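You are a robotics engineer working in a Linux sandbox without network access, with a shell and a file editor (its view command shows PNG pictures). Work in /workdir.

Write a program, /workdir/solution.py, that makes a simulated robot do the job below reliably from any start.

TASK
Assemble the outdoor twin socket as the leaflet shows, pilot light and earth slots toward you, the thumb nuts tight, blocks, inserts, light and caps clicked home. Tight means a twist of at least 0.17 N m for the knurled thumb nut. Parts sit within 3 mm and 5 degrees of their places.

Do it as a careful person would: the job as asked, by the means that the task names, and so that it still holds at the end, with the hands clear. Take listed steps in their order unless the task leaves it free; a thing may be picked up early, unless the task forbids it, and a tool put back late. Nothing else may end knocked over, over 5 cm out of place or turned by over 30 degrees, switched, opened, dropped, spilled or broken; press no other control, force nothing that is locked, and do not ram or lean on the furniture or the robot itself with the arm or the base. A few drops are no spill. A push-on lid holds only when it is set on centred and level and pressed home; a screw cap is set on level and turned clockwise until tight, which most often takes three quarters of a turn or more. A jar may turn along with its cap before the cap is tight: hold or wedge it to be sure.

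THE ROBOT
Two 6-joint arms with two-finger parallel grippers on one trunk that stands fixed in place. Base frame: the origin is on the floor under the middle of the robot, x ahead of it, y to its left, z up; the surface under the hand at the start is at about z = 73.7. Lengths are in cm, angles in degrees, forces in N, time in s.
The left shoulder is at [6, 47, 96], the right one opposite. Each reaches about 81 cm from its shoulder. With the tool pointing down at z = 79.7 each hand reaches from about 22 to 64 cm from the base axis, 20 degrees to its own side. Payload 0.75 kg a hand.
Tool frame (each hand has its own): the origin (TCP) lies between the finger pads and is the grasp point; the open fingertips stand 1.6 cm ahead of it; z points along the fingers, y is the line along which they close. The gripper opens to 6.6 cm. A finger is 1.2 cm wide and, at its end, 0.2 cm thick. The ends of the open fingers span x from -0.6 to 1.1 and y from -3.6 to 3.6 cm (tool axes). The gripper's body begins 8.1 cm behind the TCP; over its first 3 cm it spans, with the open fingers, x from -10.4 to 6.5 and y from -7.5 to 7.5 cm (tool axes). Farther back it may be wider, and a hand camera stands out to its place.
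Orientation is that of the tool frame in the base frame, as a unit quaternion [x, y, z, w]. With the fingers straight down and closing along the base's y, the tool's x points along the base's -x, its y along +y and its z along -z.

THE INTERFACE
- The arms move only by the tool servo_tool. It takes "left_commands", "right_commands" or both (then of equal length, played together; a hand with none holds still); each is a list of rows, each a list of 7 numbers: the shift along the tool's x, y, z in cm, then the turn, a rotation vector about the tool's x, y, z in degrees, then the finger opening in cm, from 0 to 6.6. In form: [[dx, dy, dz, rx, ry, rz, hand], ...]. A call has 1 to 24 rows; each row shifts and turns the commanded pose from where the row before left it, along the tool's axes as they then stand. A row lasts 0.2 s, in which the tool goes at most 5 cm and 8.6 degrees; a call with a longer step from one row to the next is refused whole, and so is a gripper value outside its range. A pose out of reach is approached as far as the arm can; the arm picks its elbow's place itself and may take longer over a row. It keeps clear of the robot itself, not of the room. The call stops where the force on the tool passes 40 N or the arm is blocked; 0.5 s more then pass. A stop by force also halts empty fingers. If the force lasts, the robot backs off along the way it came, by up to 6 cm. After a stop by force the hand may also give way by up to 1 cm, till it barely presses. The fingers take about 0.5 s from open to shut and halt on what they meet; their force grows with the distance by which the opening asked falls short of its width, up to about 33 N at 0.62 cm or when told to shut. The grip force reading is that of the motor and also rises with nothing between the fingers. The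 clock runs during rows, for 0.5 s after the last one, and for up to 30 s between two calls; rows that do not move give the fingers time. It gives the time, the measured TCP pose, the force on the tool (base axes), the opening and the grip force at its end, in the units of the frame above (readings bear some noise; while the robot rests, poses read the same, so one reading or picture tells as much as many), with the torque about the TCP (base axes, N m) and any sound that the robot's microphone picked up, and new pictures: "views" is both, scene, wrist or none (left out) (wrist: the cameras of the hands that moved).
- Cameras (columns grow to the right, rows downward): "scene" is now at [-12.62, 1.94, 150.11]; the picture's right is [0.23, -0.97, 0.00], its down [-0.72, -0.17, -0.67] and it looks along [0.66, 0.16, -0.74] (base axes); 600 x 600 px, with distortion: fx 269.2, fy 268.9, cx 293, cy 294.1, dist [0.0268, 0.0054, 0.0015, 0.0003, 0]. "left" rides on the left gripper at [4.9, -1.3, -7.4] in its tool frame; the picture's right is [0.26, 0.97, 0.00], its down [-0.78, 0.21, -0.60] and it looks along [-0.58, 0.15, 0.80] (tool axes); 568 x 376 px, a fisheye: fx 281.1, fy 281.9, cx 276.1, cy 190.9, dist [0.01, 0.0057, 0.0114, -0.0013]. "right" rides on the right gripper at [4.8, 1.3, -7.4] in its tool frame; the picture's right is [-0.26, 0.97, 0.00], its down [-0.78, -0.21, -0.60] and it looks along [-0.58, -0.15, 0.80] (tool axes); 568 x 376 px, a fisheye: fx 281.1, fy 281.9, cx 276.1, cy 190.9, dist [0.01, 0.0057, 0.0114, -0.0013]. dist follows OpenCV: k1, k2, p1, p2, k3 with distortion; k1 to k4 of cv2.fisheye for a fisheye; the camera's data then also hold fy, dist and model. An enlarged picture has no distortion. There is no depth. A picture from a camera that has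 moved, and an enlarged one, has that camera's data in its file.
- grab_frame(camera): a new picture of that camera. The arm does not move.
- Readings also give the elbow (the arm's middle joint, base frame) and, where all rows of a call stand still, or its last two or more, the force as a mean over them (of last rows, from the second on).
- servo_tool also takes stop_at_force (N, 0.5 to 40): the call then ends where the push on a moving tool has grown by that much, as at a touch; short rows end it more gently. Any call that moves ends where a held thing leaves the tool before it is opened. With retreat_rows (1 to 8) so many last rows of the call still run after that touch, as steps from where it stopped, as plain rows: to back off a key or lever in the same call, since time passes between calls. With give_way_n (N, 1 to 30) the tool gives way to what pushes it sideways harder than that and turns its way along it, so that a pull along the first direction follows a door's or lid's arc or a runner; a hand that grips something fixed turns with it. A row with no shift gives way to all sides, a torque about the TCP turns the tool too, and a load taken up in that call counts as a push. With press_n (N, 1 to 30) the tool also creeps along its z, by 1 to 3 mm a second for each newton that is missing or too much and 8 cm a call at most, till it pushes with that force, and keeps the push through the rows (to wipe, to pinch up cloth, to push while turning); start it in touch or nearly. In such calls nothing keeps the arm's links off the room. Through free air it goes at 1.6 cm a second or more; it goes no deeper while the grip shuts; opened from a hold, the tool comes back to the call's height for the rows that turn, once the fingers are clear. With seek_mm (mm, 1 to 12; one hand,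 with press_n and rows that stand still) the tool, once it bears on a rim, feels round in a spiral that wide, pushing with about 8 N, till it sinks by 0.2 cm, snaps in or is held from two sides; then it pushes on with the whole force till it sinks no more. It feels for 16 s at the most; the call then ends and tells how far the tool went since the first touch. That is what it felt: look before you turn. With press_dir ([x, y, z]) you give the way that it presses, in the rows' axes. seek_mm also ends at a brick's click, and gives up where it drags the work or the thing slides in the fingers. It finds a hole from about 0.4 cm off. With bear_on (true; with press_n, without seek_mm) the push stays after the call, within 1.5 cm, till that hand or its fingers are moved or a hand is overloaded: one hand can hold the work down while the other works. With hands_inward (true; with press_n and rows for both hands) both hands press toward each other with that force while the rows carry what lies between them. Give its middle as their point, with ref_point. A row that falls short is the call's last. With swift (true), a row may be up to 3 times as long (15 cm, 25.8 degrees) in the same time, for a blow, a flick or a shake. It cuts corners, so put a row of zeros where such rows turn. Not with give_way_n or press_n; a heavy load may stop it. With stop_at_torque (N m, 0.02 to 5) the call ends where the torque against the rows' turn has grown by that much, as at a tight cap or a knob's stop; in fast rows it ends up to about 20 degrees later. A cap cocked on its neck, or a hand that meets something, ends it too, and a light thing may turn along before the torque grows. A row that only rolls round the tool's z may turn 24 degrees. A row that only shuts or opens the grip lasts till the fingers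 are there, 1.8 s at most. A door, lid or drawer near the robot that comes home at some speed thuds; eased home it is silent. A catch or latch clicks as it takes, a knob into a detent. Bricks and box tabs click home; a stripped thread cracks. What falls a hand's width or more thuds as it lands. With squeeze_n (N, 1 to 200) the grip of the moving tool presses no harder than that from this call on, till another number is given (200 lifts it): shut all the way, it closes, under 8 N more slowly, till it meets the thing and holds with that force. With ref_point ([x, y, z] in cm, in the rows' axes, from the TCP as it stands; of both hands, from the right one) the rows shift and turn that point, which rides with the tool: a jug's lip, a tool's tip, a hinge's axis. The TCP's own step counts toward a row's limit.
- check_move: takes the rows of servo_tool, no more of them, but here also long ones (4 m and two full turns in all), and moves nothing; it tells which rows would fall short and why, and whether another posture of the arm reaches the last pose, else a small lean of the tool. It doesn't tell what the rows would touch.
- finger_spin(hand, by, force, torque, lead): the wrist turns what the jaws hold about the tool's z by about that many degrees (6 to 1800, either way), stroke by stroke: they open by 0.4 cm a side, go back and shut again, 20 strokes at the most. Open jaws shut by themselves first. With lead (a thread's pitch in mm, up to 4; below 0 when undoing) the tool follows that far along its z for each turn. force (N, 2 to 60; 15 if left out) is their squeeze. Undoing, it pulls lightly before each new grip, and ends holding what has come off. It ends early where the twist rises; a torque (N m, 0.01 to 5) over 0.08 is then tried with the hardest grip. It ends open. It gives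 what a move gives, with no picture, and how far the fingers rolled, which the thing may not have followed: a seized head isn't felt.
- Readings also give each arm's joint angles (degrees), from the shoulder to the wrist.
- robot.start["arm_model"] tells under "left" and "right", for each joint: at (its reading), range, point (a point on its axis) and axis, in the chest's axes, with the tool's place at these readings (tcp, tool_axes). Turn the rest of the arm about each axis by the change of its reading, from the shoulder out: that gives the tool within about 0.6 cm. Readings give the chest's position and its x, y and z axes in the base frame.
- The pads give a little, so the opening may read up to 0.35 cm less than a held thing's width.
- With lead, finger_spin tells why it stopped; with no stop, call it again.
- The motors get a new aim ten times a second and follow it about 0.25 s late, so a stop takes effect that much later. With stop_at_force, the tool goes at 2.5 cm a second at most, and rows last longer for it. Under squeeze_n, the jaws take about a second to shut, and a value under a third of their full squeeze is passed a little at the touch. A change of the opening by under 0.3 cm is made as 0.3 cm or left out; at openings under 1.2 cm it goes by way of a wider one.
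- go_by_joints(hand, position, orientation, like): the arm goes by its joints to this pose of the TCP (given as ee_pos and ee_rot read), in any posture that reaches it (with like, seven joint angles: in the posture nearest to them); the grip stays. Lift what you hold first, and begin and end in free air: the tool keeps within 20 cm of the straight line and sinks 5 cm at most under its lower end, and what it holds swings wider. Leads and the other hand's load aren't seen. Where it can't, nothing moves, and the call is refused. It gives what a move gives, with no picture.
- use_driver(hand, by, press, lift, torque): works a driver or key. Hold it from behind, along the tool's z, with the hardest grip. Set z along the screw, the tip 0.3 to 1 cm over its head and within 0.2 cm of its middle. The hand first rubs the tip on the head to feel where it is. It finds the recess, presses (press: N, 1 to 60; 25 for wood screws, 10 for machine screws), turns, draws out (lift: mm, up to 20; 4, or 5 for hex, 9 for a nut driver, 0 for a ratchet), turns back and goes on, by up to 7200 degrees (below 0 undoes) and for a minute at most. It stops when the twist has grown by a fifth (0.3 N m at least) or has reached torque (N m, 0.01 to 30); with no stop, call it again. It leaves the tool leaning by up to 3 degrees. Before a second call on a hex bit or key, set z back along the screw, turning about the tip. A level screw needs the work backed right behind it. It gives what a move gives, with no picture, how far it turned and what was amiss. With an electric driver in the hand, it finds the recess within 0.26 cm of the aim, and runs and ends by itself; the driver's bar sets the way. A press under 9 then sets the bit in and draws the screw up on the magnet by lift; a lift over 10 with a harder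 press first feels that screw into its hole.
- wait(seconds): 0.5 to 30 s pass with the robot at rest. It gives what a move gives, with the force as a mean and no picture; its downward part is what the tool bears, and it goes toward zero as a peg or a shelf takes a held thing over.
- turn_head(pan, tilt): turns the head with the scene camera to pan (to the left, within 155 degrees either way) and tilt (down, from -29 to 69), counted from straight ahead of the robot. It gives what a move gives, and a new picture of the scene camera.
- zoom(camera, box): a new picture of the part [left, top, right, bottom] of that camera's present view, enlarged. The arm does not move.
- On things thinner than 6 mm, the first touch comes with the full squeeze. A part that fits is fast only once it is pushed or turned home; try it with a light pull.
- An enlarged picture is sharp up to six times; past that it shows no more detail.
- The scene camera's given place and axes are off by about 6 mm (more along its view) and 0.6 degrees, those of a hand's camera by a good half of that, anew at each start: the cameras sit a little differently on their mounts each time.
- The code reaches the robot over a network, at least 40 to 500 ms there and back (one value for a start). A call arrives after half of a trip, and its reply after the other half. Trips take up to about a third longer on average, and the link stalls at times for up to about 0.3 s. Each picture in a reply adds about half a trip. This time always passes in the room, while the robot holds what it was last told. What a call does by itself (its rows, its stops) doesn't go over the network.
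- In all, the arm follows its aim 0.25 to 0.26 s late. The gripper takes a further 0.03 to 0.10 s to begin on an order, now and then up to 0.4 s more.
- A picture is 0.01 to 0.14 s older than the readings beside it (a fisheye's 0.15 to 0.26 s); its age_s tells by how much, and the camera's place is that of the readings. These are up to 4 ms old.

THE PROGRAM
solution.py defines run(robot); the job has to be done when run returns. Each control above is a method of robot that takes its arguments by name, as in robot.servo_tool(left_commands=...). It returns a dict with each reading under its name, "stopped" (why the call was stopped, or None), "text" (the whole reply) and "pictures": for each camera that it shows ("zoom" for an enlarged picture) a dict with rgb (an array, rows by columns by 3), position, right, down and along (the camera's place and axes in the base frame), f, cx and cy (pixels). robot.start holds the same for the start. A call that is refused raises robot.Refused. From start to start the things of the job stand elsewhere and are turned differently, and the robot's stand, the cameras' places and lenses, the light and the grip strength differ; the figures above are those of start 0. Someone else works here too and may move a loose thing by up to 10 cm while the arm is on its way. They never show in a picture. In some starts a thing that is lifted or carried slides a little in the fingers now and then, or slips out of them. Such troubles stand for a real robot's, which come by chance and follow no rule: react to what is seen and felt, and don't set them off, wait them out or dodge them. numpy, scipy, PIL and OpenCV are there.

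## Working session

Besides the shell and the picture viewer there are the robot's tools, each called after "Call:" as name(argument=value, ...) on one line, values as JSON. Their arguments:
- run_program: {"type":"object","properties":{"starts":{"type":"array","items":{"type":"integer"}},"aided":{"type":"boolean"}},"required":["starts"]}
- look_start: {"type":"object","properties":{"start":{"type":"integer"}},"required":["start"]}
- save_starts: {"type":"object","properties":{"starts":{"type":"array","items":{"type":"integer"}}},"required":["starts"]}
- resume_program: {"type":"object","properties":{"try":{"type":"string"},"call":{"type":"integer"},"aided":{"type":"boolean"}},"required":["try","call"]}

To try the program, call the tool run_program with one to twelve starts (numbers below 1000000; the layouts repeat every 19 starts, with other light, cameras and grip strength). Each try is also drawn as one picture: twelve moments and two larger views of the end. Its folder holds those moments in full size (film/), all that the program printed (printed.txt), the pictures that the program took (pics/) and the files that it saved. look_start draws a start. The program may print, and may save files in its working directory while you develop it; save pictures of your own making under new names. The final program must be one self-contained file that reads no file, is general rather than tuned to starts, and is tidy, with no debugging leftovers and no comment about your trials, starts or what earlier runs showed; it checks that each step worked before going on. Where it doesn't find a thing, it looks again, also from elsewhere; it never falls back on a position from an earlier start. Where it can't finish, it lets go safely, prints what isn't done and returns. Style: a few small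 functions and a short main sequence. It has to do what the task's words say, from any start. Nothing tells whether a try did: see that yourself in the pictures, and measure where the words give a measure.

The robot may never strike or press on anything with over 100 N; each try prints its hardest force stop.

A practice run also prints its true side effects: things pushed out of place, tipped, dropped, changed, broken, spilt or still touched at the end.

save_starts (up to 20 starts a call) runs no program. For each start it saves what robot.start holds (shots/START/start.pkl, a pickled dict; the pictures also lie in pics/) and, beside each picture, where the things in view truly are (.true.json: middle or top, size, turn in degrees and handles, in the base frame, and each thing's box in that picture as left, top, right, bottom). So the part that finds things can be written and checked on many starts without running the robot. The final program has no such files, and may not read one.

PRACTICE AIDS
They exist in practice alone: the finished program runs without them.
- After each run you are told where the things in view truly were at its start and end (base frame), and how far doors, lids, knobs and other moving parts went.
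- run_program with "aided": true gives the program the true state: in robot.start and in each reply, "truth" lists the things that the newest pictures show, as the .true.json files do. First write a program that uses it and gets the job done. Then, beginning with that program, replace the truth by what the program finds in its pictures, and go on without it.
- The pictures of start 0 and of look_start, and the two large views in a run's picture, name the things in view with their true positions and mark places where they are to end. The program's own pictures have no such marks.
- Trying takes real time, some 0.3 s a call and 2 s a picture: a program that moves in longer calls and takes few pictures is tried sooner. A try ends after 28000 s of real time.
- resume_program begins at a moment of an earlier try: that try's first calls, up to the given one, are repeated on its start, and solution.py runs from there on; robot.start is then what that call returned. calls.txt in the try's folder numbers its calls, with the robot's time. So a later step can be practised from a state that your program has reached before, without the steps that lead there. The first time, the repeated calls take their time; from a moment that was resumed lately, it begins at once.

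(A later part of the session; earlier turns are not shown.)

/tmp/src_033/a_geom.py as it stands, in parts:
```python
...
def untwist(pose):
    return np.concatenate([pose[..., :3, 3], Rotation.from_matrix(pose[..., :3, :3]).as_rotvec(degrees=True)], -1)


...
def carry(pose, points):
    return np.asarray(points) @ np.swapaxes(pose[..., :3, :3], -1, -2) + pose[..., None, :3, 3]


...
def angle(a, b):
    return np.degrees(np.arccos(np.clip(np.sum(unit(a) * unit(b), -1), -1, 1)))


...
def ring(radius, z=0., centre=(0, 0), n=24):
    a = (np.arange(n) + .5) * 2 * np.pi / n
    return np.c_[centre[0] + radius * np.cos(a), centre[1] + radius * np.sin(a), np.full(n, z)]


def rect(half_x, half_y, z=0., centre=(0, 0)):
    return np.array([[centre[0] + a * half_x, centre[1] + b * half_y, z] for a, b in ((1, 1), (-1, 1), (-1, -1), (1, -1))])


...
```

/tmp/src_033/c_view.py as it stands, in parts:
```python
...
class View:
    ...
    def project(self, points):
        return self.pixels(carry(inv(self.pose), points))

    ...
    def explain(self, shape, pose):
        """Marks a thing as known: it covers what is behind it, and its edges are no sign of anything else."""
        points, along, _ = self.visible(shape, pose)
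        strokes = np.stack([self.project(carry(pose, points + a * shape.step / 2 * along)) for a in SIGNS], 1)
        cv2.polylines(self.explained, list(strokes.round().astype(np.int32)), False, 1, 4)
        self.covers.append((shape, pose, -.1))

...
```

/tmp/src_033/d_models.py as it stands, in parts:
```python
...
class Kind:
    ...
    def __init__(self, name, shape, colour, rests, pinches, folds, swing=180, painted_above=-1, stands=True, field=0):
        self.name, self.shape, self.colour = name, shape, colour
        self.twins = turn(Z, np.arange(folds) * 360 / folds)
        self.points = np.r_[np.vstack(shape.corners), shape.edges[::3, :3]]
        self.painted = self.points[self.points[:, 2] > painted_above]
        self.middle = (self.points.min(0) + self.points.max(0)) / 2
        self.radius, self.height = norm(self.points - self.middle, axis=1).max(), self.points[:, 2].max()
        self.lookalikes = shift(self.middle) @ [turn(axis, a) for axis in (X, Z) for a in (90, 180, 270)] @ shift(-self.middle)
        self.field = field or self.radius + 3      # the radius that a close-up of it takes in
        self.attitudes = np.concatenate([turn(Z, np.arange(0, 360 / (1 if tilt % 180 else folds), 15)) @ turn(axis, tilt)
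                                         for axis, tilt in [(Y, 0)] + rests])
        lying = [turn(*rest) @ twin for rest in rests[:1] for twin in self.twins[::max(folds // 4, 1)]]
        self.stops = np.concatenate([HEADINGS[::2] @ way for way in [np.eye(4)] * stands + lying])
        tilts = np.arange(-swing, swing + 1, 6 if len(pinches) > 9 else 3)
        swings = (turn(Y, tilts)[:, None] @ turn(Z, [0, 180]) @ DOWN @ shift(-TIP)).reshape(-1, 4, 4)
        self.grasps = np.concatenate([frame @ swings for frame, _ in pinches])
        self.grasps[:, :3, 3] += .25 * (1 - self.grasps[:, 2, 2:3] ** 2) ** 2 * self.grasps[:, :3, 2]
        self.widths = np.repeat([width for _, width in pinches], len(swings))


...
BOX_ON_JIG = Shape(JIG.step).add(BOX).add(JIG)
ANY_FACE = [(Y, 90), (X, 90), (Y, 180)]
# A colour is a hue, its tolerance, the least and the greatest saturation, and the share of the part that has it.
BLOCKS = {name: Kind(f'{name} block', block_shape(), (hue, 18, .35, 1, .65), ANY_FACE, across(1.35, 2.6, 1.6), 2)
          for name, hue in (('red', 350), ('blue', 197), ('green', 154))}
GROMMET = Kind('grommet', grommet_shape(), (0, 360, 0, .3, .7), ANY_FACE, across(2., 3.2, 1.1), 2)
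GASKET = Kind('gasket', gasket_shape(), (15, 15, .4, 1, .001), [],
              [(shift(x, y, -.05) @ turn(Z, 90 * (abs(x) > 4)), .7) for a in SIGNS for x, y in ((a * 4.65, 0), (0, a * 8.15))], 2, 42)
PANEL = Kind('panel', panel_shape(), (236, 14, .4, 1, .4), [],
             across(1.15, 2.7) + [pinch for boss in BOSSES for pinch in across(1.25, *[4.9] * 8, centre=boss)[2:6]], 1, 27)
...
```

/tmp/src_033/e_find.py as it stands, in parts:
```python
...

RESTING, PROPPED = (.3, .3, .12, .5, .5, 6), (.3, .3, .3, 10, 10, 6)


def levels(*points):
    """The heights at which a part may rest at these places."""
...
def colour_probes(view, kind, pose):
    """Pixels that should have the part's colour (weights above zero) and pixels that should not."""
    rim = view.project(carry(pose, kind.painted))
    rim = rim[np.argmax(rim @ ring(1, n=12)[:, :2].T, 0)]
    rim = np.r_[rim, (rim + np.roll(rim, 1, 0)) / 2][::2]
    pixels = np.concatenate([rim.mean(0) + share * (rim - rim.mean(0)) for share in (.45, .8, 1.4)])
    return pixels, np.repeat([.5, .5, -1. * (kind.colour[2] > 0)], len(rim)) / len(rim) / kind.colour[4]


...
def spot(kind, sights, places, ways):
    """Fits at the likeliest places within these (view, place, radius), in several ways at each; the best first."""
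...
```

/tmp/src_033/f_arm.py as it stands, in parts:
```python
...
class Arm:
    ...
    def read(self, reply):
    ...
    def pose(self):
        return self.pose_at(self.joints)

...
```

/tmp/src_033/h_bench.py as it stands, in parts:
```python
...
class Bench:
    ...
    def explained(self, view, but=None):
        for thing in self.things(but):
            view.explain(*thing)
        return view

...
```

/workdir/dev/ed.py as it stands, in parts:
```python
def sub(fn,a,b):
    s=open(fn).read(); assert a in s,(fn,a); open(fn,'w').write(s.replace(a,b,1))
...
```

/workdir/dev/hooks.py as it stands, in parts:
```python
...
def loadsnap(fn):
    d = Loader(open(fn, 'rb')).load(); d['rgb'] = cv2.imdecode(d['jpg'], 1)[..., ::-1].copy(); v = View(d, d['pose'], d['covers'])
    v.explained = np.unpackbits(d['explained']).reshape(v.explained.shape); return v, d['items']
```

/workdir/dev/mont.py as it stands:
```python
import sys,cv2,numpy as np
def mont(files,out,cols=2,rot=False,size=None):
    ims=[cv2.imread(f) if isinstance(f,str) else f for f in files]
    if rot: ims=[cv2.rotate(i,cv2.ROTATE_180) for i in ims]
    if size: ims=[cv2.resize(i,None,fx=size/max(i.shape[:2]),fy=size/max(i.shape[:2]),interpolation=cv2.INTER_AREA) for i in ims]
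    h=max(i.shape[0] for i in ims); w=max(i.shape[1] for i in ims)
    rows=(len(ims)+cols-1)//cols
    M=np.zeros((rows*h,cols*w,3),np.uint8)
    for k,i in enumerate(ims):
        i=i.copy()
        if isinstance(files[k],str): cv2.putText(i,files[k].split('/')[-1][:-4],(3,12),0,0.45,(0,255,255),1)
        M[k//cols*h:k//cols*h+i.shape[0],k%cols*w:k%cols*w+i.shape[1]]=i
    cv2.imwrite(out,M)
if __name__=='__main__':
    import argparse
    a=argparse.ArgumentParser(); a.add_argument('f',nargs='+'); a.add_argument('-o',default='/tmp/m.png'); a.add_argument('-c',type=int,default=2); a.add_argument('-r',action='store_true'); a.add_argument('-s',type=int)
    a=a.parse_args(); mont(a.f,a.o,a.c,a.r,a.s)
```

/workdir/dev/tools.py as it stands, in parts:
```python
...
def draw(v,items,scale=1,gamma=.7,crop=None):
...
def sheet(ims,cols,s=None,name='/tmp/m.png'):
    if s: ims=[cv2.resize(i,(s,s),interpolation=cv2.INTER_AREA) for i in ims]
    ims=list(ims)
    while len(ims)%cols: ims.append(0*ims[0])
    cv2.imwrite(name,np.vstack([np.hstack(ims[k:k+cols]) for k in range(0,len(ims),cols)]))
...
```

```bash
cd /workdir && for r in runs/02[3-9]* runs/03*; do [ -f $r/log.txt ] || continue; awk -v R=${r#runs/} '/CHECKPOINT/{cp=$4" "$5" "$6} /_examine/{k=$4" "$5} /SETBACK/ && /left the tool|not in the fingers|has slipped|turned in/{print R, cp, "|", k, "|", substr($0,1,90)}' $r/log.txt; done | head -50; cat dev/e14.py; cat src/f_arm.py
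```

```text
023_start20 13 light cpu | light tilt | [993 2119] SETBACK it is not in the fingers 
024_start103 7 nut cpu | nut tilt | [525 1110] SETBACK stopped in row 3 (left hand): the held thing left the tool; the command
024_start103 7 nut cpu | nut tilt | [556 1163] SETBACK stopped in row 3 (left hand): the held thing left the tool; the command
024_start103 7 nut cpu | nut tilt | [588 1216] SETBACK stopped in row 3 (left hand): the held thing left the tool; the command
025_start107 8 nut cpu | nut tilt | [493 903] SETBACK stopped in row 4 (right hand): the held thing left the tool; the command
025_start107 12 insert cpu | insert tilt | [902 1706] SETBACK stopped in row 5 (left hand): the held thing left the tool; the command
025_start110 9 nut cpu | nut tilt | [635 1376] SETBACK stopped in row 6 (left hand): the held thing left the tool; the command
025_start111  | insert tilt | [73 153] SETBACK the held thing left the tool; the commanded pose is now the measured one
025_start113 6 panel cpu | panel tilt | [385 636] SETBACK stopped in row 4 (left hand): the held thing left the tool; the commande
029_start105 9 nut cpu | nut tilt | [768 1537] SETBACK stopped in row 11 (left hand): the held thing left the tool; the comman
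029_start105 10 nut cpu | nut tilt | [1528 3067] SETBACK it is not in the fingers 
029_start114 9 nut cpu | nut tilt | [621 1158] SETBACK stopped in row 5 (left hand): the held thing left the tool; the command
029_start115 13 light cpu | light tilt | [925 1698] SETBACK it is not in the fingers 
029_start115 13 light cpu | light tilt | [944 1732] SETBACK it is not in the fingers 
029_start115 13 light cpu | light tilt | [963 1765] SETBACK it is not in the fingers 
032_start122 12 insert cpu | insert tilt | [920 1861] SETBACK stopped in row 3 (right hand): the held thing left the tool; the comman
032_start123 4 grommet cpu | grommet tilt | [376 649] SETBACK it is not in the fingers 
032_start124  | insert tilt | [143 333] SETBACK it is not in the fingers
032_start127 5 gasket cpu | gasket tilt | [400 802] SETBACK stopped in row 4 (left hand): the held thing left the tool; the commande
033_start132 5 gasket cpu | gasket tilt | [354 661] SETBACK stopped in row 13 (left hand): the held thing left the tool; the command
def run(robot):
    robot, bench = resumed(robot)
    try:
        if bench is None: bench = Bench(robot); assert get_ready(bench); bench.step = 0
        while bench.step < STOP:
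            checkpoint(bench, '%d %s' % (bench.step, STEPS[bench.step].kind.name))
            ok = persist(bench, carry_out, STEPS[bench.step]); log('STEP', bench.step, ok)
            if not ok: break
            bench.step += 1
        bench.use(None)
    except Exception: log(traceback.format_exc())


# ---------------------------------------------------------------- cameras and arms

FRICTION = np.array([.28, .75, .28, .05, 0, .1])      # degrees by which a sliding joint trails its command
TRUST = np.array([.7, .6, .45, .5, .35, .6])      # the share of a joint's miss that will show again in the next move
STIFFNESS = np.array([175., 350, 350, 87, 175, 48])      # N cm per degree
OPEN = 6.6


class Setback(Exception):
    """A step did not come off; the part is looked for and taken anew."""


class Blocked(Setback):
    """The hand has met something that was not known to be there."""


TROUBLE = (Setback, ValueError)      # the latter comes of a picture that nothing can be fitted to


def picture_pose(picture):
    pose = shift(picture['position'])
    pose[:3, :3] = Rotation.from_matrix(np.array([picture[k] for k in ('right', 'down', 'along')]).T).as_matrix()
    return pose


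def enlarge(robot, camera, point, radius):
    """Enlarged picture of a ball round a point that is given in the camera's frame."""
    lens = robot.start['pictures'][camera]
    off_axis = np.radians(angle(point, Z))
    middle = unit(point[:2]) * (off_axis if lens['model'] == 'fisheye' else np.tan(off_axis)) * lens['f']
    size = np.array(lens['rgb'].shape[1::-1])
    half = np.clip(lens['f'] * np.arctan(radius / norm(point)), size[0] / 12, min(size[1] / 2 - 1, lens['f'] * .7))
    middle = np.clip(middle + [lens['cx'], lens['cy']], half, size - half)
    return robot.zoom(camera=camera, box=[int(v) for v in (*(middle - half), *(middle + half))])['pictures']['zoom']


class Arm:
    """One arm, commanded in joint angles and calibrated against the jig."""

    def __init__(self, robot, side):
        self.robot, self.side, self.opening, self.clicked = robot, side, OPEN, False
        self.tried = []      # tool poses at which the fingers have closed in this step
        self.signs = np.array([-1, 1, 1, -1, 1, -1]) if side == 'left' else np.ones(6)
        self.read(robot.start)
        self.command = self.joints.copy()
        self.given_mount = inv(forward(side, self.joints)[0]) @ picture_pose(robot.start['pictures'][side])
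        self.rest = joints_for(side, shift(SHOULDER[side] * [1, 1.35, 1] + [19, 0, 10]) @ DOWN)
        self.set_base(np.eye(4))

    def set_base(self, base):
        """Begins the calibration anew, from this guess of the robot's base in the frame of the jig."""
        self.base, self.offsets, self.mount = base, np.zeros(6), self.given_mount
        self.cov = np.diag(np.array([1.5, 1.5, 1.5, .1, .1, 1, 1.5, 1, 1, 3, 3, 3, .4, .4, .6, .4, .4, .4]) ** 2)

    def read(self, reply):
        get = lambda name: np.array(reply[f'{self.side}_{name}'], float)
        joints = np.delete(get('joint angles'), 2) * self.signs
        pose, slope = forward(self.side, joints)
        miss = (get('ee_pos') - pose[:3, 3]) @ pose[:3, :3]
        self.joints = joints + slope[:3].T @ np.linalg.solve(slope[:3] @ slope[:3].T + .04 * np.eye(3), miss)
        self.width, self.reply = float(get('width')), reply
        self.force, self.torque = get('force'), get('ft_torque')
        heard = reply['text'].partition('heard')[2].partition('\n')[0]
        self.clicked = (self.clicked or 'snap' in heard or 'click' in heard) and 'pop' not in heard
        DEV.setdefault('trace', []).append((self.side, DEV['robot'] and DEV['robot'].n, getattr(self, 'command', joints).copy(), self.joints, self.force, self.torque))  # DEV

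    def pose_at(self, joints):
        return self.base @ forward(self.side, joints + self.offsets)[0]

    @property
    def pose(self):
        return self.pose_at(self.joints)

    @property
    def resting(self):
        return abs(self.joints - self.rest).max() < 8

    def joints_at(self, pose):
        return joints_for(self.side, inv(self.base) @ pose) - self.offsets

    def camera_at(self, joints):
        """The camera's pose and its twist for each unit of the calibration; with no joints, in the tool's frame."""
        if joints is None:
            return self.mount, np.c_[np.zeros((6, 12)), adjoint(self.mount)]
        tool, slope = forward(self.side, joints + self.offsets)
        tool = self.base @ tool
        return tool @ self.mount, np.c_[np.eye(6), adjoint(tool) @ slope, adjoint(tool @ self.mount)]

    def learn(self, view, fit, joints, sag=0.):
        """Takes in a sighting of the box or the fingers: a Kalman step on base, joint zeros and camera mount.

        A tilt of about `sag` degrees round the point in view is put down to the posture."""
        noise = (inv(fit.info + 1e-3 * np.eye(6)) + doubt([.02] * 3 + [.05] * 3, inv(fit.pose) @ view.pose)
                 + doubt([0, 0, 0, sag, sag, 0], inv(fit.pose) @ shift(view.point)))
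        base, offsets, mount, change = self.base, self.offsets, self.mount, np.zeros(18)
        for _ in range(3):
            camera, slope = self.camera_at(joints)
            gain = self.cov @ slope.T @ inv(slope @ self.cov @ slope.T + noise)
            change = gain @ (slope @ change - untwist(camera @ inv(view.pose) @ fit.pose))
            self.base, self.offsets, self.mount = twist(change[:6]) @ base, offsets + change[6:12], mount @ twist(change[12:])
        self.cov = self.cov - gain @ slope @ self.cov + np.diag((.05 * change) ** 2)

    def look(self, point, radius):
        picture = enlarge(self.robot, self.side, carry(inv(self.pose @ self.mount), [point])[0], radius)
        joints = joints_for(self.side, picture_pose(picture) @ inv(self.given_mount))
        pose, slope = self.camera_at(joints)
        view = View(picture, pose, [(fingers_shape(round(self.width, 1)), pose @ inv(self.mount), .12)])
        view.point, view.joints, view.cov = point, joints, slope @ self.cov @ slope.T
        return view

    def play(self, commands, pace=1., **options):
        """Sends these joint commands as rows, with more rows between them where they lie far apart."""
        rows, pose = [], forward(self.side, self.command)[0]
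        for goal in commands:
            steps = 2
            while steps > 1:
                speed = forward(self.side, self.command)[1] @ (goal - self.command)
                steps = np.ceil(max(norm(speed[:3]) / 5, norm(speed[3:]) / 15, abs(goal - self.command).max() / 15) / pace + 1e-9)
                self.command = self.command + (goal - self.command) / steps
                last, pose = pose, forward(self.side, self.command)[0]
                rows.append([*map(float, untwist(inv(last) @ pose).round(6)), float(self.opening)])
        for k in range(0, len(rows), 24):
            try:
                self.read(self.robot.servo_tool(**{f'{self.side}_commands': rows[k:k + 24], 'swift': pace > .55, **options}))
                trouble = self.reply['stopped'] or 'out of reach' * ('out of reach' in self.reply['text'])
            except self.robot.Refused as refusal:
                trouble = f'refused: {refusal}'
            if trouble:
                self.command = self.joints.copy()
                raise Setback(trouble)

    def lead(self, path):
        """Commands that pull the joints along this path against their friction."""
        last, ahead, commands = self.joints, 0, []
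        for joints in path:
            moves = abs(joints - last) > FRICTION / 8
            ahead, last = np.where(moves, np.sign(joints - last) * FRICTION, ahead), np.where(moves, joints, last)
            commands.append(last + ahead)
        return commands

    def move(self, path, pace=.8, trust=TRUST):
        """Follows a path of joint angles; where the arm comes to rest corrects the next move."""
        self.play(self.lead([*path, path[-1]]), pace)
        self.command = self.command + trust * np.clip(self.joints - path[-1], -1.2, 1.2)

    def line_to(self, pose):
        start = self.pose
        way = untwist(inv(start) @ pose)
        return self.joints_at(start @ twist(np.linspace(0 * way, way, 2 + int(norm(way[:3]) / 1.5))[1:]))

    def slide(self, pose, pace=.25, trust=TRUST):
        self.move(self.line_to(pose), pace, trust)

    def grip(self, opening):
        self.opening = min(opening, OPEN)
        self.play([self.command] * 3, .5, squeeze_n=200)

    def release(self, opening):
        """Stops pushing, opens the fingers and draws them up."""
        self.play([self.joints], .3)
        log('   limp', carry(self.pose, [TIP])[0], self.force, self.torque)  # DEV
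        self.grip(opening)
        self.slide(above(self.pose, 3.5))
```

```bash
cd /workdir && ls shots/0/pics | head; python - <<'E'
import json,glob
f=glob.glob('/workdir/shots/0/pics/*scene*.true.json')[0]
d=json.load(open(f)); t=d['things'] if isinstance(d,dict) else d
print({k:v for k,v in d.items() if k!='things'} if isinstance(d,dict) else '')
for x in t[:3]: print(x)
E
cat src/a_geom.py | sed -n 1,200p; cat src/b_kin.py; cat dev/env.py
```

```text
000_left.json
000_left.png
000_left.true.json
000_right.json
000_right.png
000_right.true.json
000_scene.json
000_scene.png
000_scene.true.json
{'time_s': 0.0}
{'name': 'orange gasket', 'centre': [34.6, 40.2, 76.2], 'size': [17.0, 10.0, 0.5], 'yaw': -87.0, 'tilt': 0, 'foot_top_z': [75.9, 76.4], 'box': [187, 308, 245, 339]}
{'name': 'blue socket panel', 'centre': [49.6, 40.9, 76.9], 'size': [17.0, 10.0, 2.0], 'yaw': -87.0, 'tilt': 0, 'foot_top_z': [75.9, 77.9], 'box': [206, 278, 257, 304]}
{'name': 'grey cable grommet', 'centre': [38.6, 28.5, 76.3], 'size': [1.1, 3.2, 3.1], 'yaw': -88.0, 'tilt': 0, 'foot_top_z': [74.7, 77.8], 'box': [250, 312, 257, 326]}
import collections
import contextlib
import functools
import itertools
import os

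os.environ.setdefault('OPENBLAS_NUM_THREADS', '1')

import cv2
import numpy as np
from scipy.spatial import ConvexHull, cKDTree
from scipy.spatial.transform import Rotation

cv2.setNumThreads(1)
norm, inv = np.linalg.norm, np.linalg.inv
X, Y, Z = np.eye(3)
SIGNS = (1, -1)


# ---------------------------------------------------------------- poses (4 x 4, cm)

def shift(*p):
    pose = np.eye(4)
    pose[:3, 3] = np.ravel(p)
    return pose


def twist(v):
    """Pose(s) from a shift in cm and a rotation vector in degrees."""
    rows = np.array(v, float).reshape(-1, 6)
    pose = np.zeros((len(rows), 4, 4))
    pose[:, :3, :3] = Rotation.from_rotvec(rows[:, 3:], degrees=True).as_matrix()
    pose[:, :3, 3], pose[:, 3, 3] = rows[:, :3], 1
    return pose.reshape(np.shape(v)[:-1] + (4, 4))


def untwist(pose):
    return np.concatenate([pose[..., :3, 3], Rotation.from_matrix(pose[..., :3, :3]).as_rotvec(degrees=True)], -1)


def turn(axis, degrees):
    return twist(np.multiply.outer(degrees, np.r_[0, 0, 0, axis]))


def carry(pose, points):
    return np.asarray(points) @ np.swapaxes(pose[..., :3, :3], -1, -2) + pose[..., None, :3, 3]


def unit(v):
    return v / (norm(v, axis=-1, keepdims=True) + 1e-12)


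def angle(a, b):
    return np.degrees(np.arccos(np.clip(np.sum(unit(a) * unit(b), -1), -1, 1)))


def adjoint(pose):
    """Maps a small twist of the frame `pose` to the same motion of its parent frame."""
    rot = pose[:3, :3]
    return np.block([[rot, np.radians(np.cross(pose[:3, 3], rot.T).T)], [0 * rot, rot]])


def doubt(sigmas, pose=np.eye(4)):
    """Covariance of a twist that has these deviations in the frame `pose`."""
    root = adjoint(pose) * sigmas
    return root @ root.T


def ring(radius, z=0., centre=(0, 0), n=24):
    a = (np.arange(n) + .5) * 2 * np.pi / n
    return np.c_[centre[0] + radius * np.cos(a), centre[1] + radius * np.sin(a), np.full(n, z)]


def rect(half_x, half_y, z=0., centre=(0, 0)):
    return np.array([[centre[0] + a * half_x, centre[1] + b * half_y, z] for a, b in ((1, 1), (-1, 1), (-1, -1), (1, -1))])


# ---------------------------------------------------------------- shapes

class Shape:
    """Convex solids and the edges that a camera can see on them.

    An edge sample is a point, a tangent and a radius; with a radius it stands for a cylinder's outline."""

    def __init__(self, step):
        self.step, self.solids, self.corners = step, [], []
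        self.edges = np.zeros((0, 7))

    def line(self, a, b, radius=0.):
        a, b = np.array(a, float), np.array(b, float)
        n = int(norm(b - a) / self.step + .987)
        points = a + np.outer((np.arange(n) + .5) / n, b - a)
        self.edges = np.r_[self.edges, np.c_[points, np.tile([*unit(b - a), radius], (n, 1))]]

    def loop(self, points):
        for a, b in zip(points, np.roll(points, 1, 0)):
            self.line(a, b)

    def circle(self, radius, z, centre=(0, 0), pose=np.eye(4)):
        points = ring(radius, z, centre, max(8, int(6.283 * radius / self.step)))
        along = unit(np.cross(Z, points - [*centre, z])) @ pose[:3, :3].T
        self.edges = np.r_[self.edges, np.c_[carry(pose, points), along, np.zeros(len(points))]]

    def hull(self, *points):
        points = np.vstack(points)
        self.corners.append(points)
        self.solids.append(np.unique(ConvexHull(points).equations.round(5) + 0., axis=0))

    def brick(self, xs, ys, zs, edges=True):
        corners = np.array(list(itertools.product(xs, ys, zs)), float)
        self.hull(corners)
        for a, b in itertools.combinations(corners, 2):
            if edges and np.count_nonzero(a - b) == 1:
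                self.line(a, b)

    def prism(self, section, half_y):
        ends = [np.insert(section, 1, a * half_y, axis=1) for a in SIGNS]
        self.hull(*ends)
        for end in ends:
            self.loop(end)
        for a, b in zip(*ends):
            self.line(a, b)

    def drum(self, radius, low, high, centre=(0, 0), rims=(0, 1)):
        self.hull(ring(radius, low, centre), ring(radius, high, centre))
        for rim in rims:
            self.circle(radius, (low, high)[rim], centre)
        for sign in SIGNS:
            self.line([*centre, low], [*centre, high], sign * radius)

    def add(self, other, pose=np.eye(4)):
        for corners in other.corners:
            self.hull(carry(pose, corners))
        points, along, radius = np.split(other.edges[::max(int(self.step / other.step), 1)], (3, 6), axis=1)
        self.edges = np.r_[self.edges, np.c_[carry(pose, points), along @ pose[:3, :3].T, radius]]
        return self

    def distance(self, points):
        """How far the points lie outside the shape at least; below zero inside it."""
        return np.min([(points @ planes[:, :3].T + planes[:, 3]).max(-1) for planes in self.solids], 0)

    def fuse(self):
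        """Drops the edges where solids meet flush."""
        along = self.edges[:, None, 3:6]
        across = unit(np.cross(along, np.where(abs(along[..., 2:]) > .9, X, Z)))
        around = ring(.04, n=8)
        probes = self.edges[:, None, :3] + across * around[:, :1] + np.cross(along, across) * around[:, 1:2]
        self.edges = self.edges[((self.distance(probes) < 0).sum(1) % 4 > 0) | (self.edges[:, 6] != 0)]

    def outline(self, eye):
        """Edge points and tangents for an eye at this place."""
        points, along, radius = self.edges[:, :3], self.edges[:, 3:6], self.edges[:, 6:]
        side = np.cross(along, eye - points)
        lean = np.clip(abs(radius) / (norm(side, axis=1, keepdims=True) + 1e-9), 0, 1)
        side = unit(side)
        return points + radius * np.sqrt(1 - lean ** 2) * side + abs(radius) * lean * np.cross(side, along), along

    def hides(self, eye, points, grow=-.012):
        """Which of the points this shape covers, seen from the eye."""
        hidden = np.zeros(len(points), bool)
        for planes in self.solids:
            here, there = (planes[:, :3] @ p.T + planes[:, 3:] - grow for p in (points, eye[None]))
            near = ~hidden & ~((here > 0) & (there > 0)).any(0)
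            if near.any():
                rate = there - here[:, near] + 1e-12
                cut = -here[:, near] / rate
                hidden[near] = np.where(rate < 0, cut, 0).max(0).clip(0) < np.where(rate > 0, cut, 1).min(0).clip(None, 1)
        return hidden


# ---------------------------------------------------------------- the arms' geometry

SHOULDER = {'left': np.array([6., 47, 96]), 'right': np.array([6., -47, 96])}
UPPER_ARM, FOREARM, HAND, ELBOW_SET = 30.585, 30., 19.97, 11.227
JOINT_AXES = (Z, Y, Y, X, Y, X)
LINKS = (np.eye(4), turn(Y, ELBOW_SET) @ shift(UPPER_ARM * Z) @ turn(Y, -90 - ELBOW_SET), shift(FOREARM * X),
         np.eye(4), np.eye(4), shift(HAND * X) @ turn(Y, 90))


def forward(side, joints):
    """Tool pose at these joint angles, and the tool's twist for a degree of each joint."""
    pose, screws = shift(SHOULDER[side]), []
    for value, axis, link in zip(joints, JOINT_AXES, LINKS):
        screws.append(adjoint(pose)[:, 3:] @ axis)
        pose = pose @ turn(axis, value) @ link
    return pose, adjoint(inv(pose)) @ np.array(screws).T


def joints_for(side, pose):
    """Joint angles (elbow up and never straight, wrist not flipped) for one tool pose or many."""
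    wrist = pose[..., :3, 3] - HAND * pose[..., :3, 2] - SHOULDER[side]
    reach = norm(wrist, axis=-1)
    bend = np.arccos(np.clip((reach ** 2 - UPPER_ARM ** 2 - FOREARM ** 2) / (2 * UPPER_ARM * FOREARM), -1, .94))
    lean = np.arccos(wrist[..., 2] / reach) - np.arctan2(FOREARM * np.sin(bend), UPPER_ARM + FOREARM * np.cos(bend))
    waist, lean, bend = np.degrees([np.arctan2(wrist[..., 1], wrist[..., 0]), lean, bend])
    m = turn(Y, 90 - lean - bend) @ turn(Z, -waist) @ pose @ turn(Y, -90)
    hand = np.degrees([np.arctan2(m[..., 1, 0], -m[..., 2, 0]), np.arccos(m[..., 0, 0].clip(-1, 1)),
                       np.arctan2(m[..., 0, 1], m[..., 0, 2])])
    return np.stack([waist, lean - ELBOW_SET, bend + ELBOW_SET, *hand], -1)
import glob
for _f in sorted(glob.glob('/workdir/src/*.py'))+['/workdir/dev/hooks.py','/workdir/dev/tools.py']:
    exec(compile(open(_f).read(),_f,'exec'))
```

```bash
cd /workdir && awk -F'[][ ]' '$2>=425 && $2<=470' runs/033_start130/log.txt | cut -c1-170 | head -50
```

```text
[429 782]    #119_pick 0.70 101 [ 0.07 -0.17  0.02 -0.05  0.11 -0.01]
[429 782]       settle [0.13 0.21 1.9 ] [ 0.04 -1.8  -0.28  0.48  2.2  -0.17]
[430 784]       settle [ 0.08  0.12 -0.  ] [ 0.06 -0.24  0.48  0.19 -0.27 -0.17]
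[430 784]       settle [0.08 0.13 1.6 ] [ 0.06 -1.68  0.09  0.21  1.55 -0.24]
[431 786]       settle [ 0.11  0.04 -0.12] [ 0.04  0.3  -0.36  0.2   0.22 -0.14]
[432 787] gripped 2.04 of 2.20 force 32.70 off [-0.06  0.    0.11 -0.    0.09 -0.  ]
[434 789]    #120_held 0.69 [ 0.01  0.02 -0.09  0.37  2.7   0.06] n 74 w 2.04 
[434 789] place 5 24 4.99 [-4.1  7.6  7.1  0.   0.  75. ] [ -51.   42.   67.    1.   70. -110.]
[438 796]    #121_held 0.74 [ 0.01  0.   -0.03 -0.19 -2.9  -0.02] n 74 w 2.04 
[438 796]    #122_box 0.76 170 [-0.05  0.04  0.08 -0.01 -0.08 -0.27]
[438 796]       settle [-0.05 -0.05  1.42] [-0.99 -0.22 -2.61  2.45  3.58 -2.03]
[439 798]       settle [-0.07  0.    0.09] [-0.07 -0.14  0.08  0.03  0.08 -0.83]
[440 799]   >> stopped in row 3 (left hand): the force on the tool passed its limit at 40 N (the readings are from after the stop); the commanded pose is now the measured
[440 799] SETBACK stopped in row 3 (left hand): the force on the tool passed its limit at 40 N (the readings are from after the stop); the commanded pose is now the measu
[444 806]    #123_held 0.69 [-0.02 -0.02  0.08  0.21  0.02  0.01] n 74 w 2.04 
[444 806]       settle [ 0.17 -0.2   1.42] [ 0.   -0.84 -1.23  0.22  1.81 -0.33]
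[445 808]       settle [ 0.11 -0.09  0.22] [ 0.01  0.22 -0.88  0.13  0.74 -0.03]
[446 809] put [ 0.11 -0.05  0.01]
[447 810]    limp [-14.8    0.75   0.52] [-1.3  3.7 -1. ] [-0.06  0.04  0.  ]
[466 839]    #124_examine nut tilt 0 [0.4  0.75 0.2  0.56 0.2  0.47]
[466 839] plan left cost 5.2 take 0.3 w 2.20 tilt 6 skew [-0. -0. -0.] [-67.  54.  57.   6.  74.  22.]
```

```bash
cd /workdir && ls runs/033_start130 && sed -n '436,445p' runs/033_start130/calls.txt | cut -c1-420; python - <<'E'
exec(open('/workdir/dev/env.py').read())
for n in ('120_held','121_held','123_held'):
    v,items=loadsnap('/workdir/runs/033_start130/snaps/%s.pkl'%n)
    print(n, untwist(items[0][1]), untwist(v.covers[0][1]))
E
S=runs/033_start130/snaps; python dev/mont.py $S/121_held.jpg $S/122_box.jpg $S/123_held.jpg $S/12[7-9]*.jpg -c 3 -s 400
```

```text
calls.txt
film
film.png
log.txt
pics
printed.txt
snaps
solution.py
state
436 794.1 s servo_tool
437 795.6 s servo_tool
438 795.9 s zoom
439 797.9 s servo_tool
440 799.3 s servo_tool
441 801.1 s servo_tool
442 804.4 s servo_tool
443 805.7 s servo_tool
444 806.0 s zoom
445 807.6 s servo_tool
120_held [-14.952   0.71    2.482   1.13    2.982 -30.216] [ -14.556    0.292    4.478  -66.847 -160.551   -3.603]
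121_held [-4.18   7.612  9.792  1.05  -2.394 74.857] [  -3.921    8.001   11.789   88.146 -152.938    2.661]
123_held [-14.813   0.527   2.099  -0.116   0.019 -29.97 ] [ -14.438    0.14     4.152  -66.615 -161.079   -4.022]
```

View /tmp/m.png

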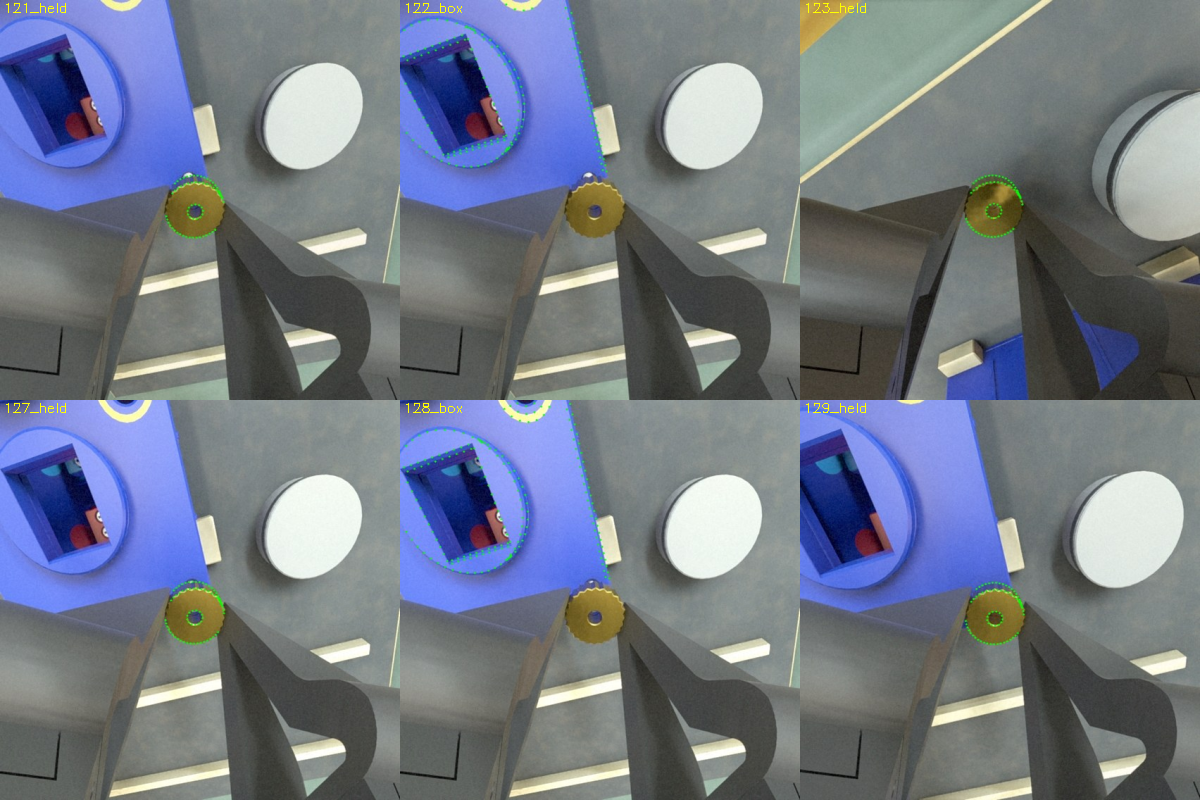

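```bash
cd /workdir && cat dev/ed.py dev/tools.py | head -60; grep -n "stands\|\.stops\|attitudes" src/*.py | cut -c1-170
```

```text
def sub(fn,a,b):
    s=open(fn).read(); assert a in s,(fn,a); open(fn,'w').write(s.replace(a,b,1))
def between(fn,a,b,new):
    s=open(fn).read(); i=s.index(a); j=s.index(b,i) if b else len(s); open(fn,'w').write(s[:i]+new+s[j:])
import pickle,sys,time,glob
sys.path.insert(0,'/workdir/dev')
from mont import mont
np.set_printoptions(precision=3,suppress=True,linewidth=170)
def cam_pose(c):
    T=shift(c['position']); T[:3,:3]=Rotation.from_matrix(np.array([c['right'],c['down'],c['along']]).T).as_matrix(); return T
def draw(v,items,scale=1,gamma=.7,crop=None):
    im=(255*(v.rgb[...,::-1]/255.)**gamma).astype('u1'); o=np.zeros(2)
    pts=[v.project(carry(p,v.visible(s,p)[0])) for s,p in items]
    if crop:
        a=np.vstack(pts); c=(a.min(0)+a.max(0))/2; h=np.ptp(a,axis=0).max()*.58; o=c-h; scale=crop/(2*h)
        im=cv2.warpAffine(im,np.array([[scale,0,-o[0]*scale],[0,scale,-o[1]*scale]]),(crop,crop),flags=cv2.INTER_CUBIC)
    else: im=cv2.warpAffine(im,np.array([[scale,0,0],[0,scale,0.]]),tuple((v.size*scale).astype(int)),flags=cv2.INTER_CUBIC)
    for k,a in enumerate(pts):
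        for u in a: cv2.circle(im,tuple(((u-o)*scale*16).astype(int)),12,[(0,255,0),(255,0,255),(0,255,255)][k%3],-1,cv2.LINE_AA,4)
    return im
def fit_dims(make,par,obs,fixed=(),iters=6,reach0=5,cov=None,sig=.3):
    """obs: list of [view,pose]; joint fit of dims and poses"""
    names=[k for k in par if k not in fixed]; par=dict(par)
    for it in range(iters):
        reach=max(2,reach0-it); S=make(**par); Ss=[make(**{**par,k:par[k]+1e-4}) for k in names]
        H=np.eye(len(names))/sig**2; g=np.zeros(len(names)); keep=[]; res=[]
        for o in obs:
            v,T=o[:2]; P,A,m=v.visible(S,T); px,n,J=v.trace(T,P,A); eye=(inv(T)@v.pose)[:3,3]
            D=np.array([((v.project(carry(T,s.outline(eye)[0][m]))-px)*n).sum(1)/1e-4 if len(s.edges)==len(S.edges) else 0*px[:,0] for s in Ss]).T
            e,c=v.offsets(px,n,reach); w=(c**2/(c**2+2))**3/(1+(e/(reach/2))**2)**2
            Hp=inv(J.T@(J*w[:,None])+inv(doubt([1,1,1,3,3,3]) if cov is None else cov)); B=D.T@(J*w[:,None]); gp=J.T@(w*e)
            H+=D.T@(D*w[:,None])-B@Hp@B.T; g+=D.T@(w*e)-B@Hp@gp; keep.append((Hp,B,gp)); res.append(np.sqrt((w*e*e).sum()/w.sum()))
        d=np.linalg.solve(H,g)
        for o,(Hp,B,gp) in zip(obs,keep): o[1]=o[1]@twist(Hp@(gp-B.T@d))
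        for k,x in zip(names,d): par[k]+=x
    sd=np.sqrt(np.diag(inv(H)))
    print('rms',np.mean(res).round(3),', '.join('%s=%.3f%s'%(k,par[k],'?' if s>.02 else '') for k,s in zip(names,sd)))
    return par
def sheet(ims,cols,s=None,name='/tmp/m.png'):
    if s: ims=[cv2.resize(i,(s,s),interpolation=cv2.INTER_AREA) for i in ims]
    ims=list(ims)
    while len(ims)%cols: ims.append(0*ims[0])
    cv2.imwrite(name,np.vstack([np.hstack(ims[k:k+cols]) for k in range(0,len(ims),cols)]))
def ortho(v,T,xr,yr,ppc=60,gamma=.55,grid=1):
    """picture warped onto the plane z=0 of frame T"""
    xs=np.arange(xr[0],xr[1],1/ppc); ys=np.arange(yr[1],yr[0],-1/ppc); g=np.stack([*np.meshgrid(xs,ys),np.zeros((len(ys),len(xs)))],-1)
    u=v.project(carry(T,g.reshape(-1,3))).reshape(len(ys),len(xs),2).astype('f4')
    im=(255*(cv2.remap(v.rgb,u,None,cv2.INTER_CUBIC)[...,::-1]/255.)**gamma).astype('u1').copy()
    for x in np.arange(np.ceil(xr[0]/grid)*grid,xr[1],grid):
        cv2.putText(im,'%g'%x,(int((x-xr[0])*ppc)-4,12),0,.4,(0,255,255))
        for y in np.arange(np.ceil(yr[0]/grid)*grid,yr[1],grid):
            cv2.circle(im,(int(round((x-xr[0])*ppc)),int(round((yr[1]-y)*ppc))),1,(0,255,0),-1); cv2.putText(im,'%g'%y,(0,int((yr[1]-y)*ppc)+4),0,.4,(0,255,255))
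    return im
def frame(o,x,y):
    T=shift(o); T[:3,:3]=np.array([x,y,np.cross(x,y)]).T; return T
def fit_all(make,par,views,sig,iters=8,reach0=8,quiet=False):
    """make(par,i)->(shape,pose) ; par dict of floats; sig dict (missing: fixed)"""
    par=dict(par); p0={k:0 if k[0]=="v" else x for k,x in par.items()}; names=list(sig)
    for it in range(iters):
        reach=max(2,reach0-it); H=np.diag([1/sig[k]**2 for k in names]); g=H@np.array([p0[k]-par[k] for k in names]); res=[]
src/a_geom.py:83:    An edge sample is a point, a tangent and a radius; with a radius it stands for a cylinder's outline."""
src/d_models.py:206:    def __init__(self, name, shape, colour, rests, pinches, folds, swing=180, painted_above=-1, stands=True, field=0):
src/d_models.py:215:        self.attitudes = np.concatenate([turn(Z, np.arange(0, 360 / (1 if tilt % 180 else folds), 15)) @ turn(axis, tilt)
src/d_models.py:218:        self.stops = np.concatenate([HEADINGS[::2] @ way for way in [np.eye(4)] * stands + lying])
src/d_models.py:250:             painted_above=1.59, stands=False)
src/e_find.py:99:    for pose in laid(kind, kind.attitudes, place):
src/g_plan.py:13:    """Heights of all that stands on the bench, widened by several margins."""
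src/g_plan.py:136:def free_poses(relief, kind, attitudes, penalties):
src/g_plan.py:137:    """The part in these attitudes at bare places on the mat: the best place for each row of penalties."""
src/g_plan.py:144:            poses.append(laid(kind, attitudes, place))
src/g_plan.py:151:    return free_poses(relief, kind, kind.stops, [*[awkward.max(0)] * 3, left / 2, right / 2, right / 2])
src/k_main.py:24:    goals = free_poses(bench.relief(), part.kind, HEADINGS @ part.kind.stops[0], [*penalties] * 2)
```

```bash
cd /workdir && python - <<'E'
exec(open('dev/ed.py').read())
f='src/d_models.py'
sub(f,"for rest in rests[:1] for twin in self.twins[::max(folds // 4, 1)]]","for rest in rests[:1] if rest[1] > 45 for twin in self.twins[::max(folds // 4, 1)]]")
sub(f,"ANY_FACE = [(Y, 90), (X, 90), (Y, 180)]\n","ANY_FACE = [(Y, 90), (X, 90), (Y, 180)]\nLEANING = [(a * X + b * Y, 20) for a in range(-1, 2) for b in range(-2, 3) if a or b]\n")
sub(f,"(15, 15, .4, 1, .001), [],","(15, 15, .4, 1, .8), LEANING[:7],")
sub(f,"(236, 14, .4, 1, .4), [],","(236, 14, .4, 1, .4), LEANING,")
f='src/e_find.py'
sub(f,'''pixels that should not."""
''','''pixels that should not."""
    if kind is GASKET:
        return view.project(carry(pose, GASKET_CORE)), np.full(len(GASKET_CORE), 1 / len(GASKET_CORE) / kind.colour[4])
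''')
sub(f,"(.3, .3, .3, 10, 10, 6)\n","(.3, .3, .3, 10, 10, 6)\nGASKET_CORE = np.vstack(np.linspace(rect(4.65, 8.14, .25), np.roll(rect(4.65, 8.14, .25), 1, 0), 9, endpoint=False))\n")
E
cat > dev/t_lean.py <<'E'
exec(open('/workdir/dev/env.py').read())
kind=globals()[sys.argv[1]]; ims=[]
for a in sys.argv[2:]:
    fn,place=a.split('@'); place=np.array(eval(place),float)
    v,items=loadsnap(glob.glob(fn+'*.pkl')[0]); t=time.time()
    v.covers=[c for c in v.covers if c[0] is not kind.shape]; v.explained[:]=0; cs=v.covers[1:]; v.covers=v.covers[:1]
    for s,p,_ in cs: v.explain(s,p)
    places=np.array([(*place[:2], z) for z in levels(*place + ring(3, n=4))])
    fits=spot(kind,[(v,p,8.) for p in places],3,3)
    print(fn[-10:],'%.1fs'%(time.time()-t))
    for f in fits[:3]: print('   %.2f %.2f'%(f.score,f.match),f.count,untwist(f.pose).round(1),'tilt %d'%angle(f.pose[:3,2],Z))
    ims.append(draw(v,[(kind.shape,f.pose) for f in fits[:1]]))
sheet(ims,4,400)
E
S=runs/033_start132/snaps; python dev/t_lean.py GASKET $S/099@-1.8,4.9,11 $S/111@4.9,-1.8,7 $S/102@0,3,7 $S/108@0,3,7 $S/113@11,6,0 $S/127@-1,10,0 $S/126@-14,10,0 $S/124@-1,-3,0
```

```text
/snaps/099 2.3s
   0.39 0.78 387 [ -2.5   5.7   3.6 -21.  -28.  -84.4] tilt 31
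   0.36 0.78 390 [ -2.5   5.7   3.6 -28.5  21.5  90.5] tilt 31
   0.24 0.58 289 [-2.5  5.4  0.3  0.2  0.2 93.1] tilt 0
/snaps/111 2.2s
   0.10 0.49 277 [ -2.5   4.7   6.3  27.   24.7 -82.7] tilt 33
   0.03 0.43 253 [-2.2  3.7  0.5  2.  -6.  93.9] tilt 5
   -0.02 0.24 214 [ -3.    3.2   3.7  31.9 -29.4  90.1] tilt 38
/snaps/102 2.0s
   0.23 0.83 225 [ -2.5   5.6   3.5 -25.8  19.8  91.1] tilt 29
   0.20 0.78 240 [ -2.4   5.5   3.3 -18.  -23.7 -84.8] tilt 27
   0.04 0.60 105 [ -5.    8.4  11.6   4.6 -24.9 100.7] tilt 22
/snaps/108 1.9s
   0.15 0.68 223 [ -2.5   5.5   3.4 -19.  -29.8 -84. ] tilt 32
   0.09 0.53 225 [ -2.1   6.5   5.5 -32.6 -12.2 -86.8] tilt 31
   0.03 0.36 285 [ -3.1   5.1   5.1   3.6 -32.  102.4] tilt 27
/snaps/113 0.9s
   0.03 0.36 193 [   2.3    1.8    3.7  -60.6   -2.2 -165.3] tilt 40
   -0.03 0.26 273 [ 3.3  1.8  0.4 -0.1 -0.2  0.7] tilt 0
   -0.07 0.32 445 [  9.6   3.5   3.2   0.2 -40.   -0.5] tilt 39
/snaps/127 2.7s
   0.39 0.81 356 [ -2.6   5.6   3.7 -20.9 -27.7 -84.4] tilt 31
   0.38 0.81 366 [ -2.5   5.6   3.7 -28.   20.9  90.8] tilt 31
   0.36 0.81 354 [ -2.5   5.6   3.7 -20.6 -27.5 -84.4] tilt 31
/snaps/126 0.2s
/snaps/124 1.5s
   0.04 0.55 194 [ -4.4   3.3  13.7  -7.6  44.5 -72.9] tilt 41
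   -0.04 0.30 279 [-4.8 -4.1  8.2  0.   0.  96. ] tilt 0
   -0.04 0.26 257 [ -3.6   3.8  12.8  17.2 -46.9  88.2] tilt 44
```

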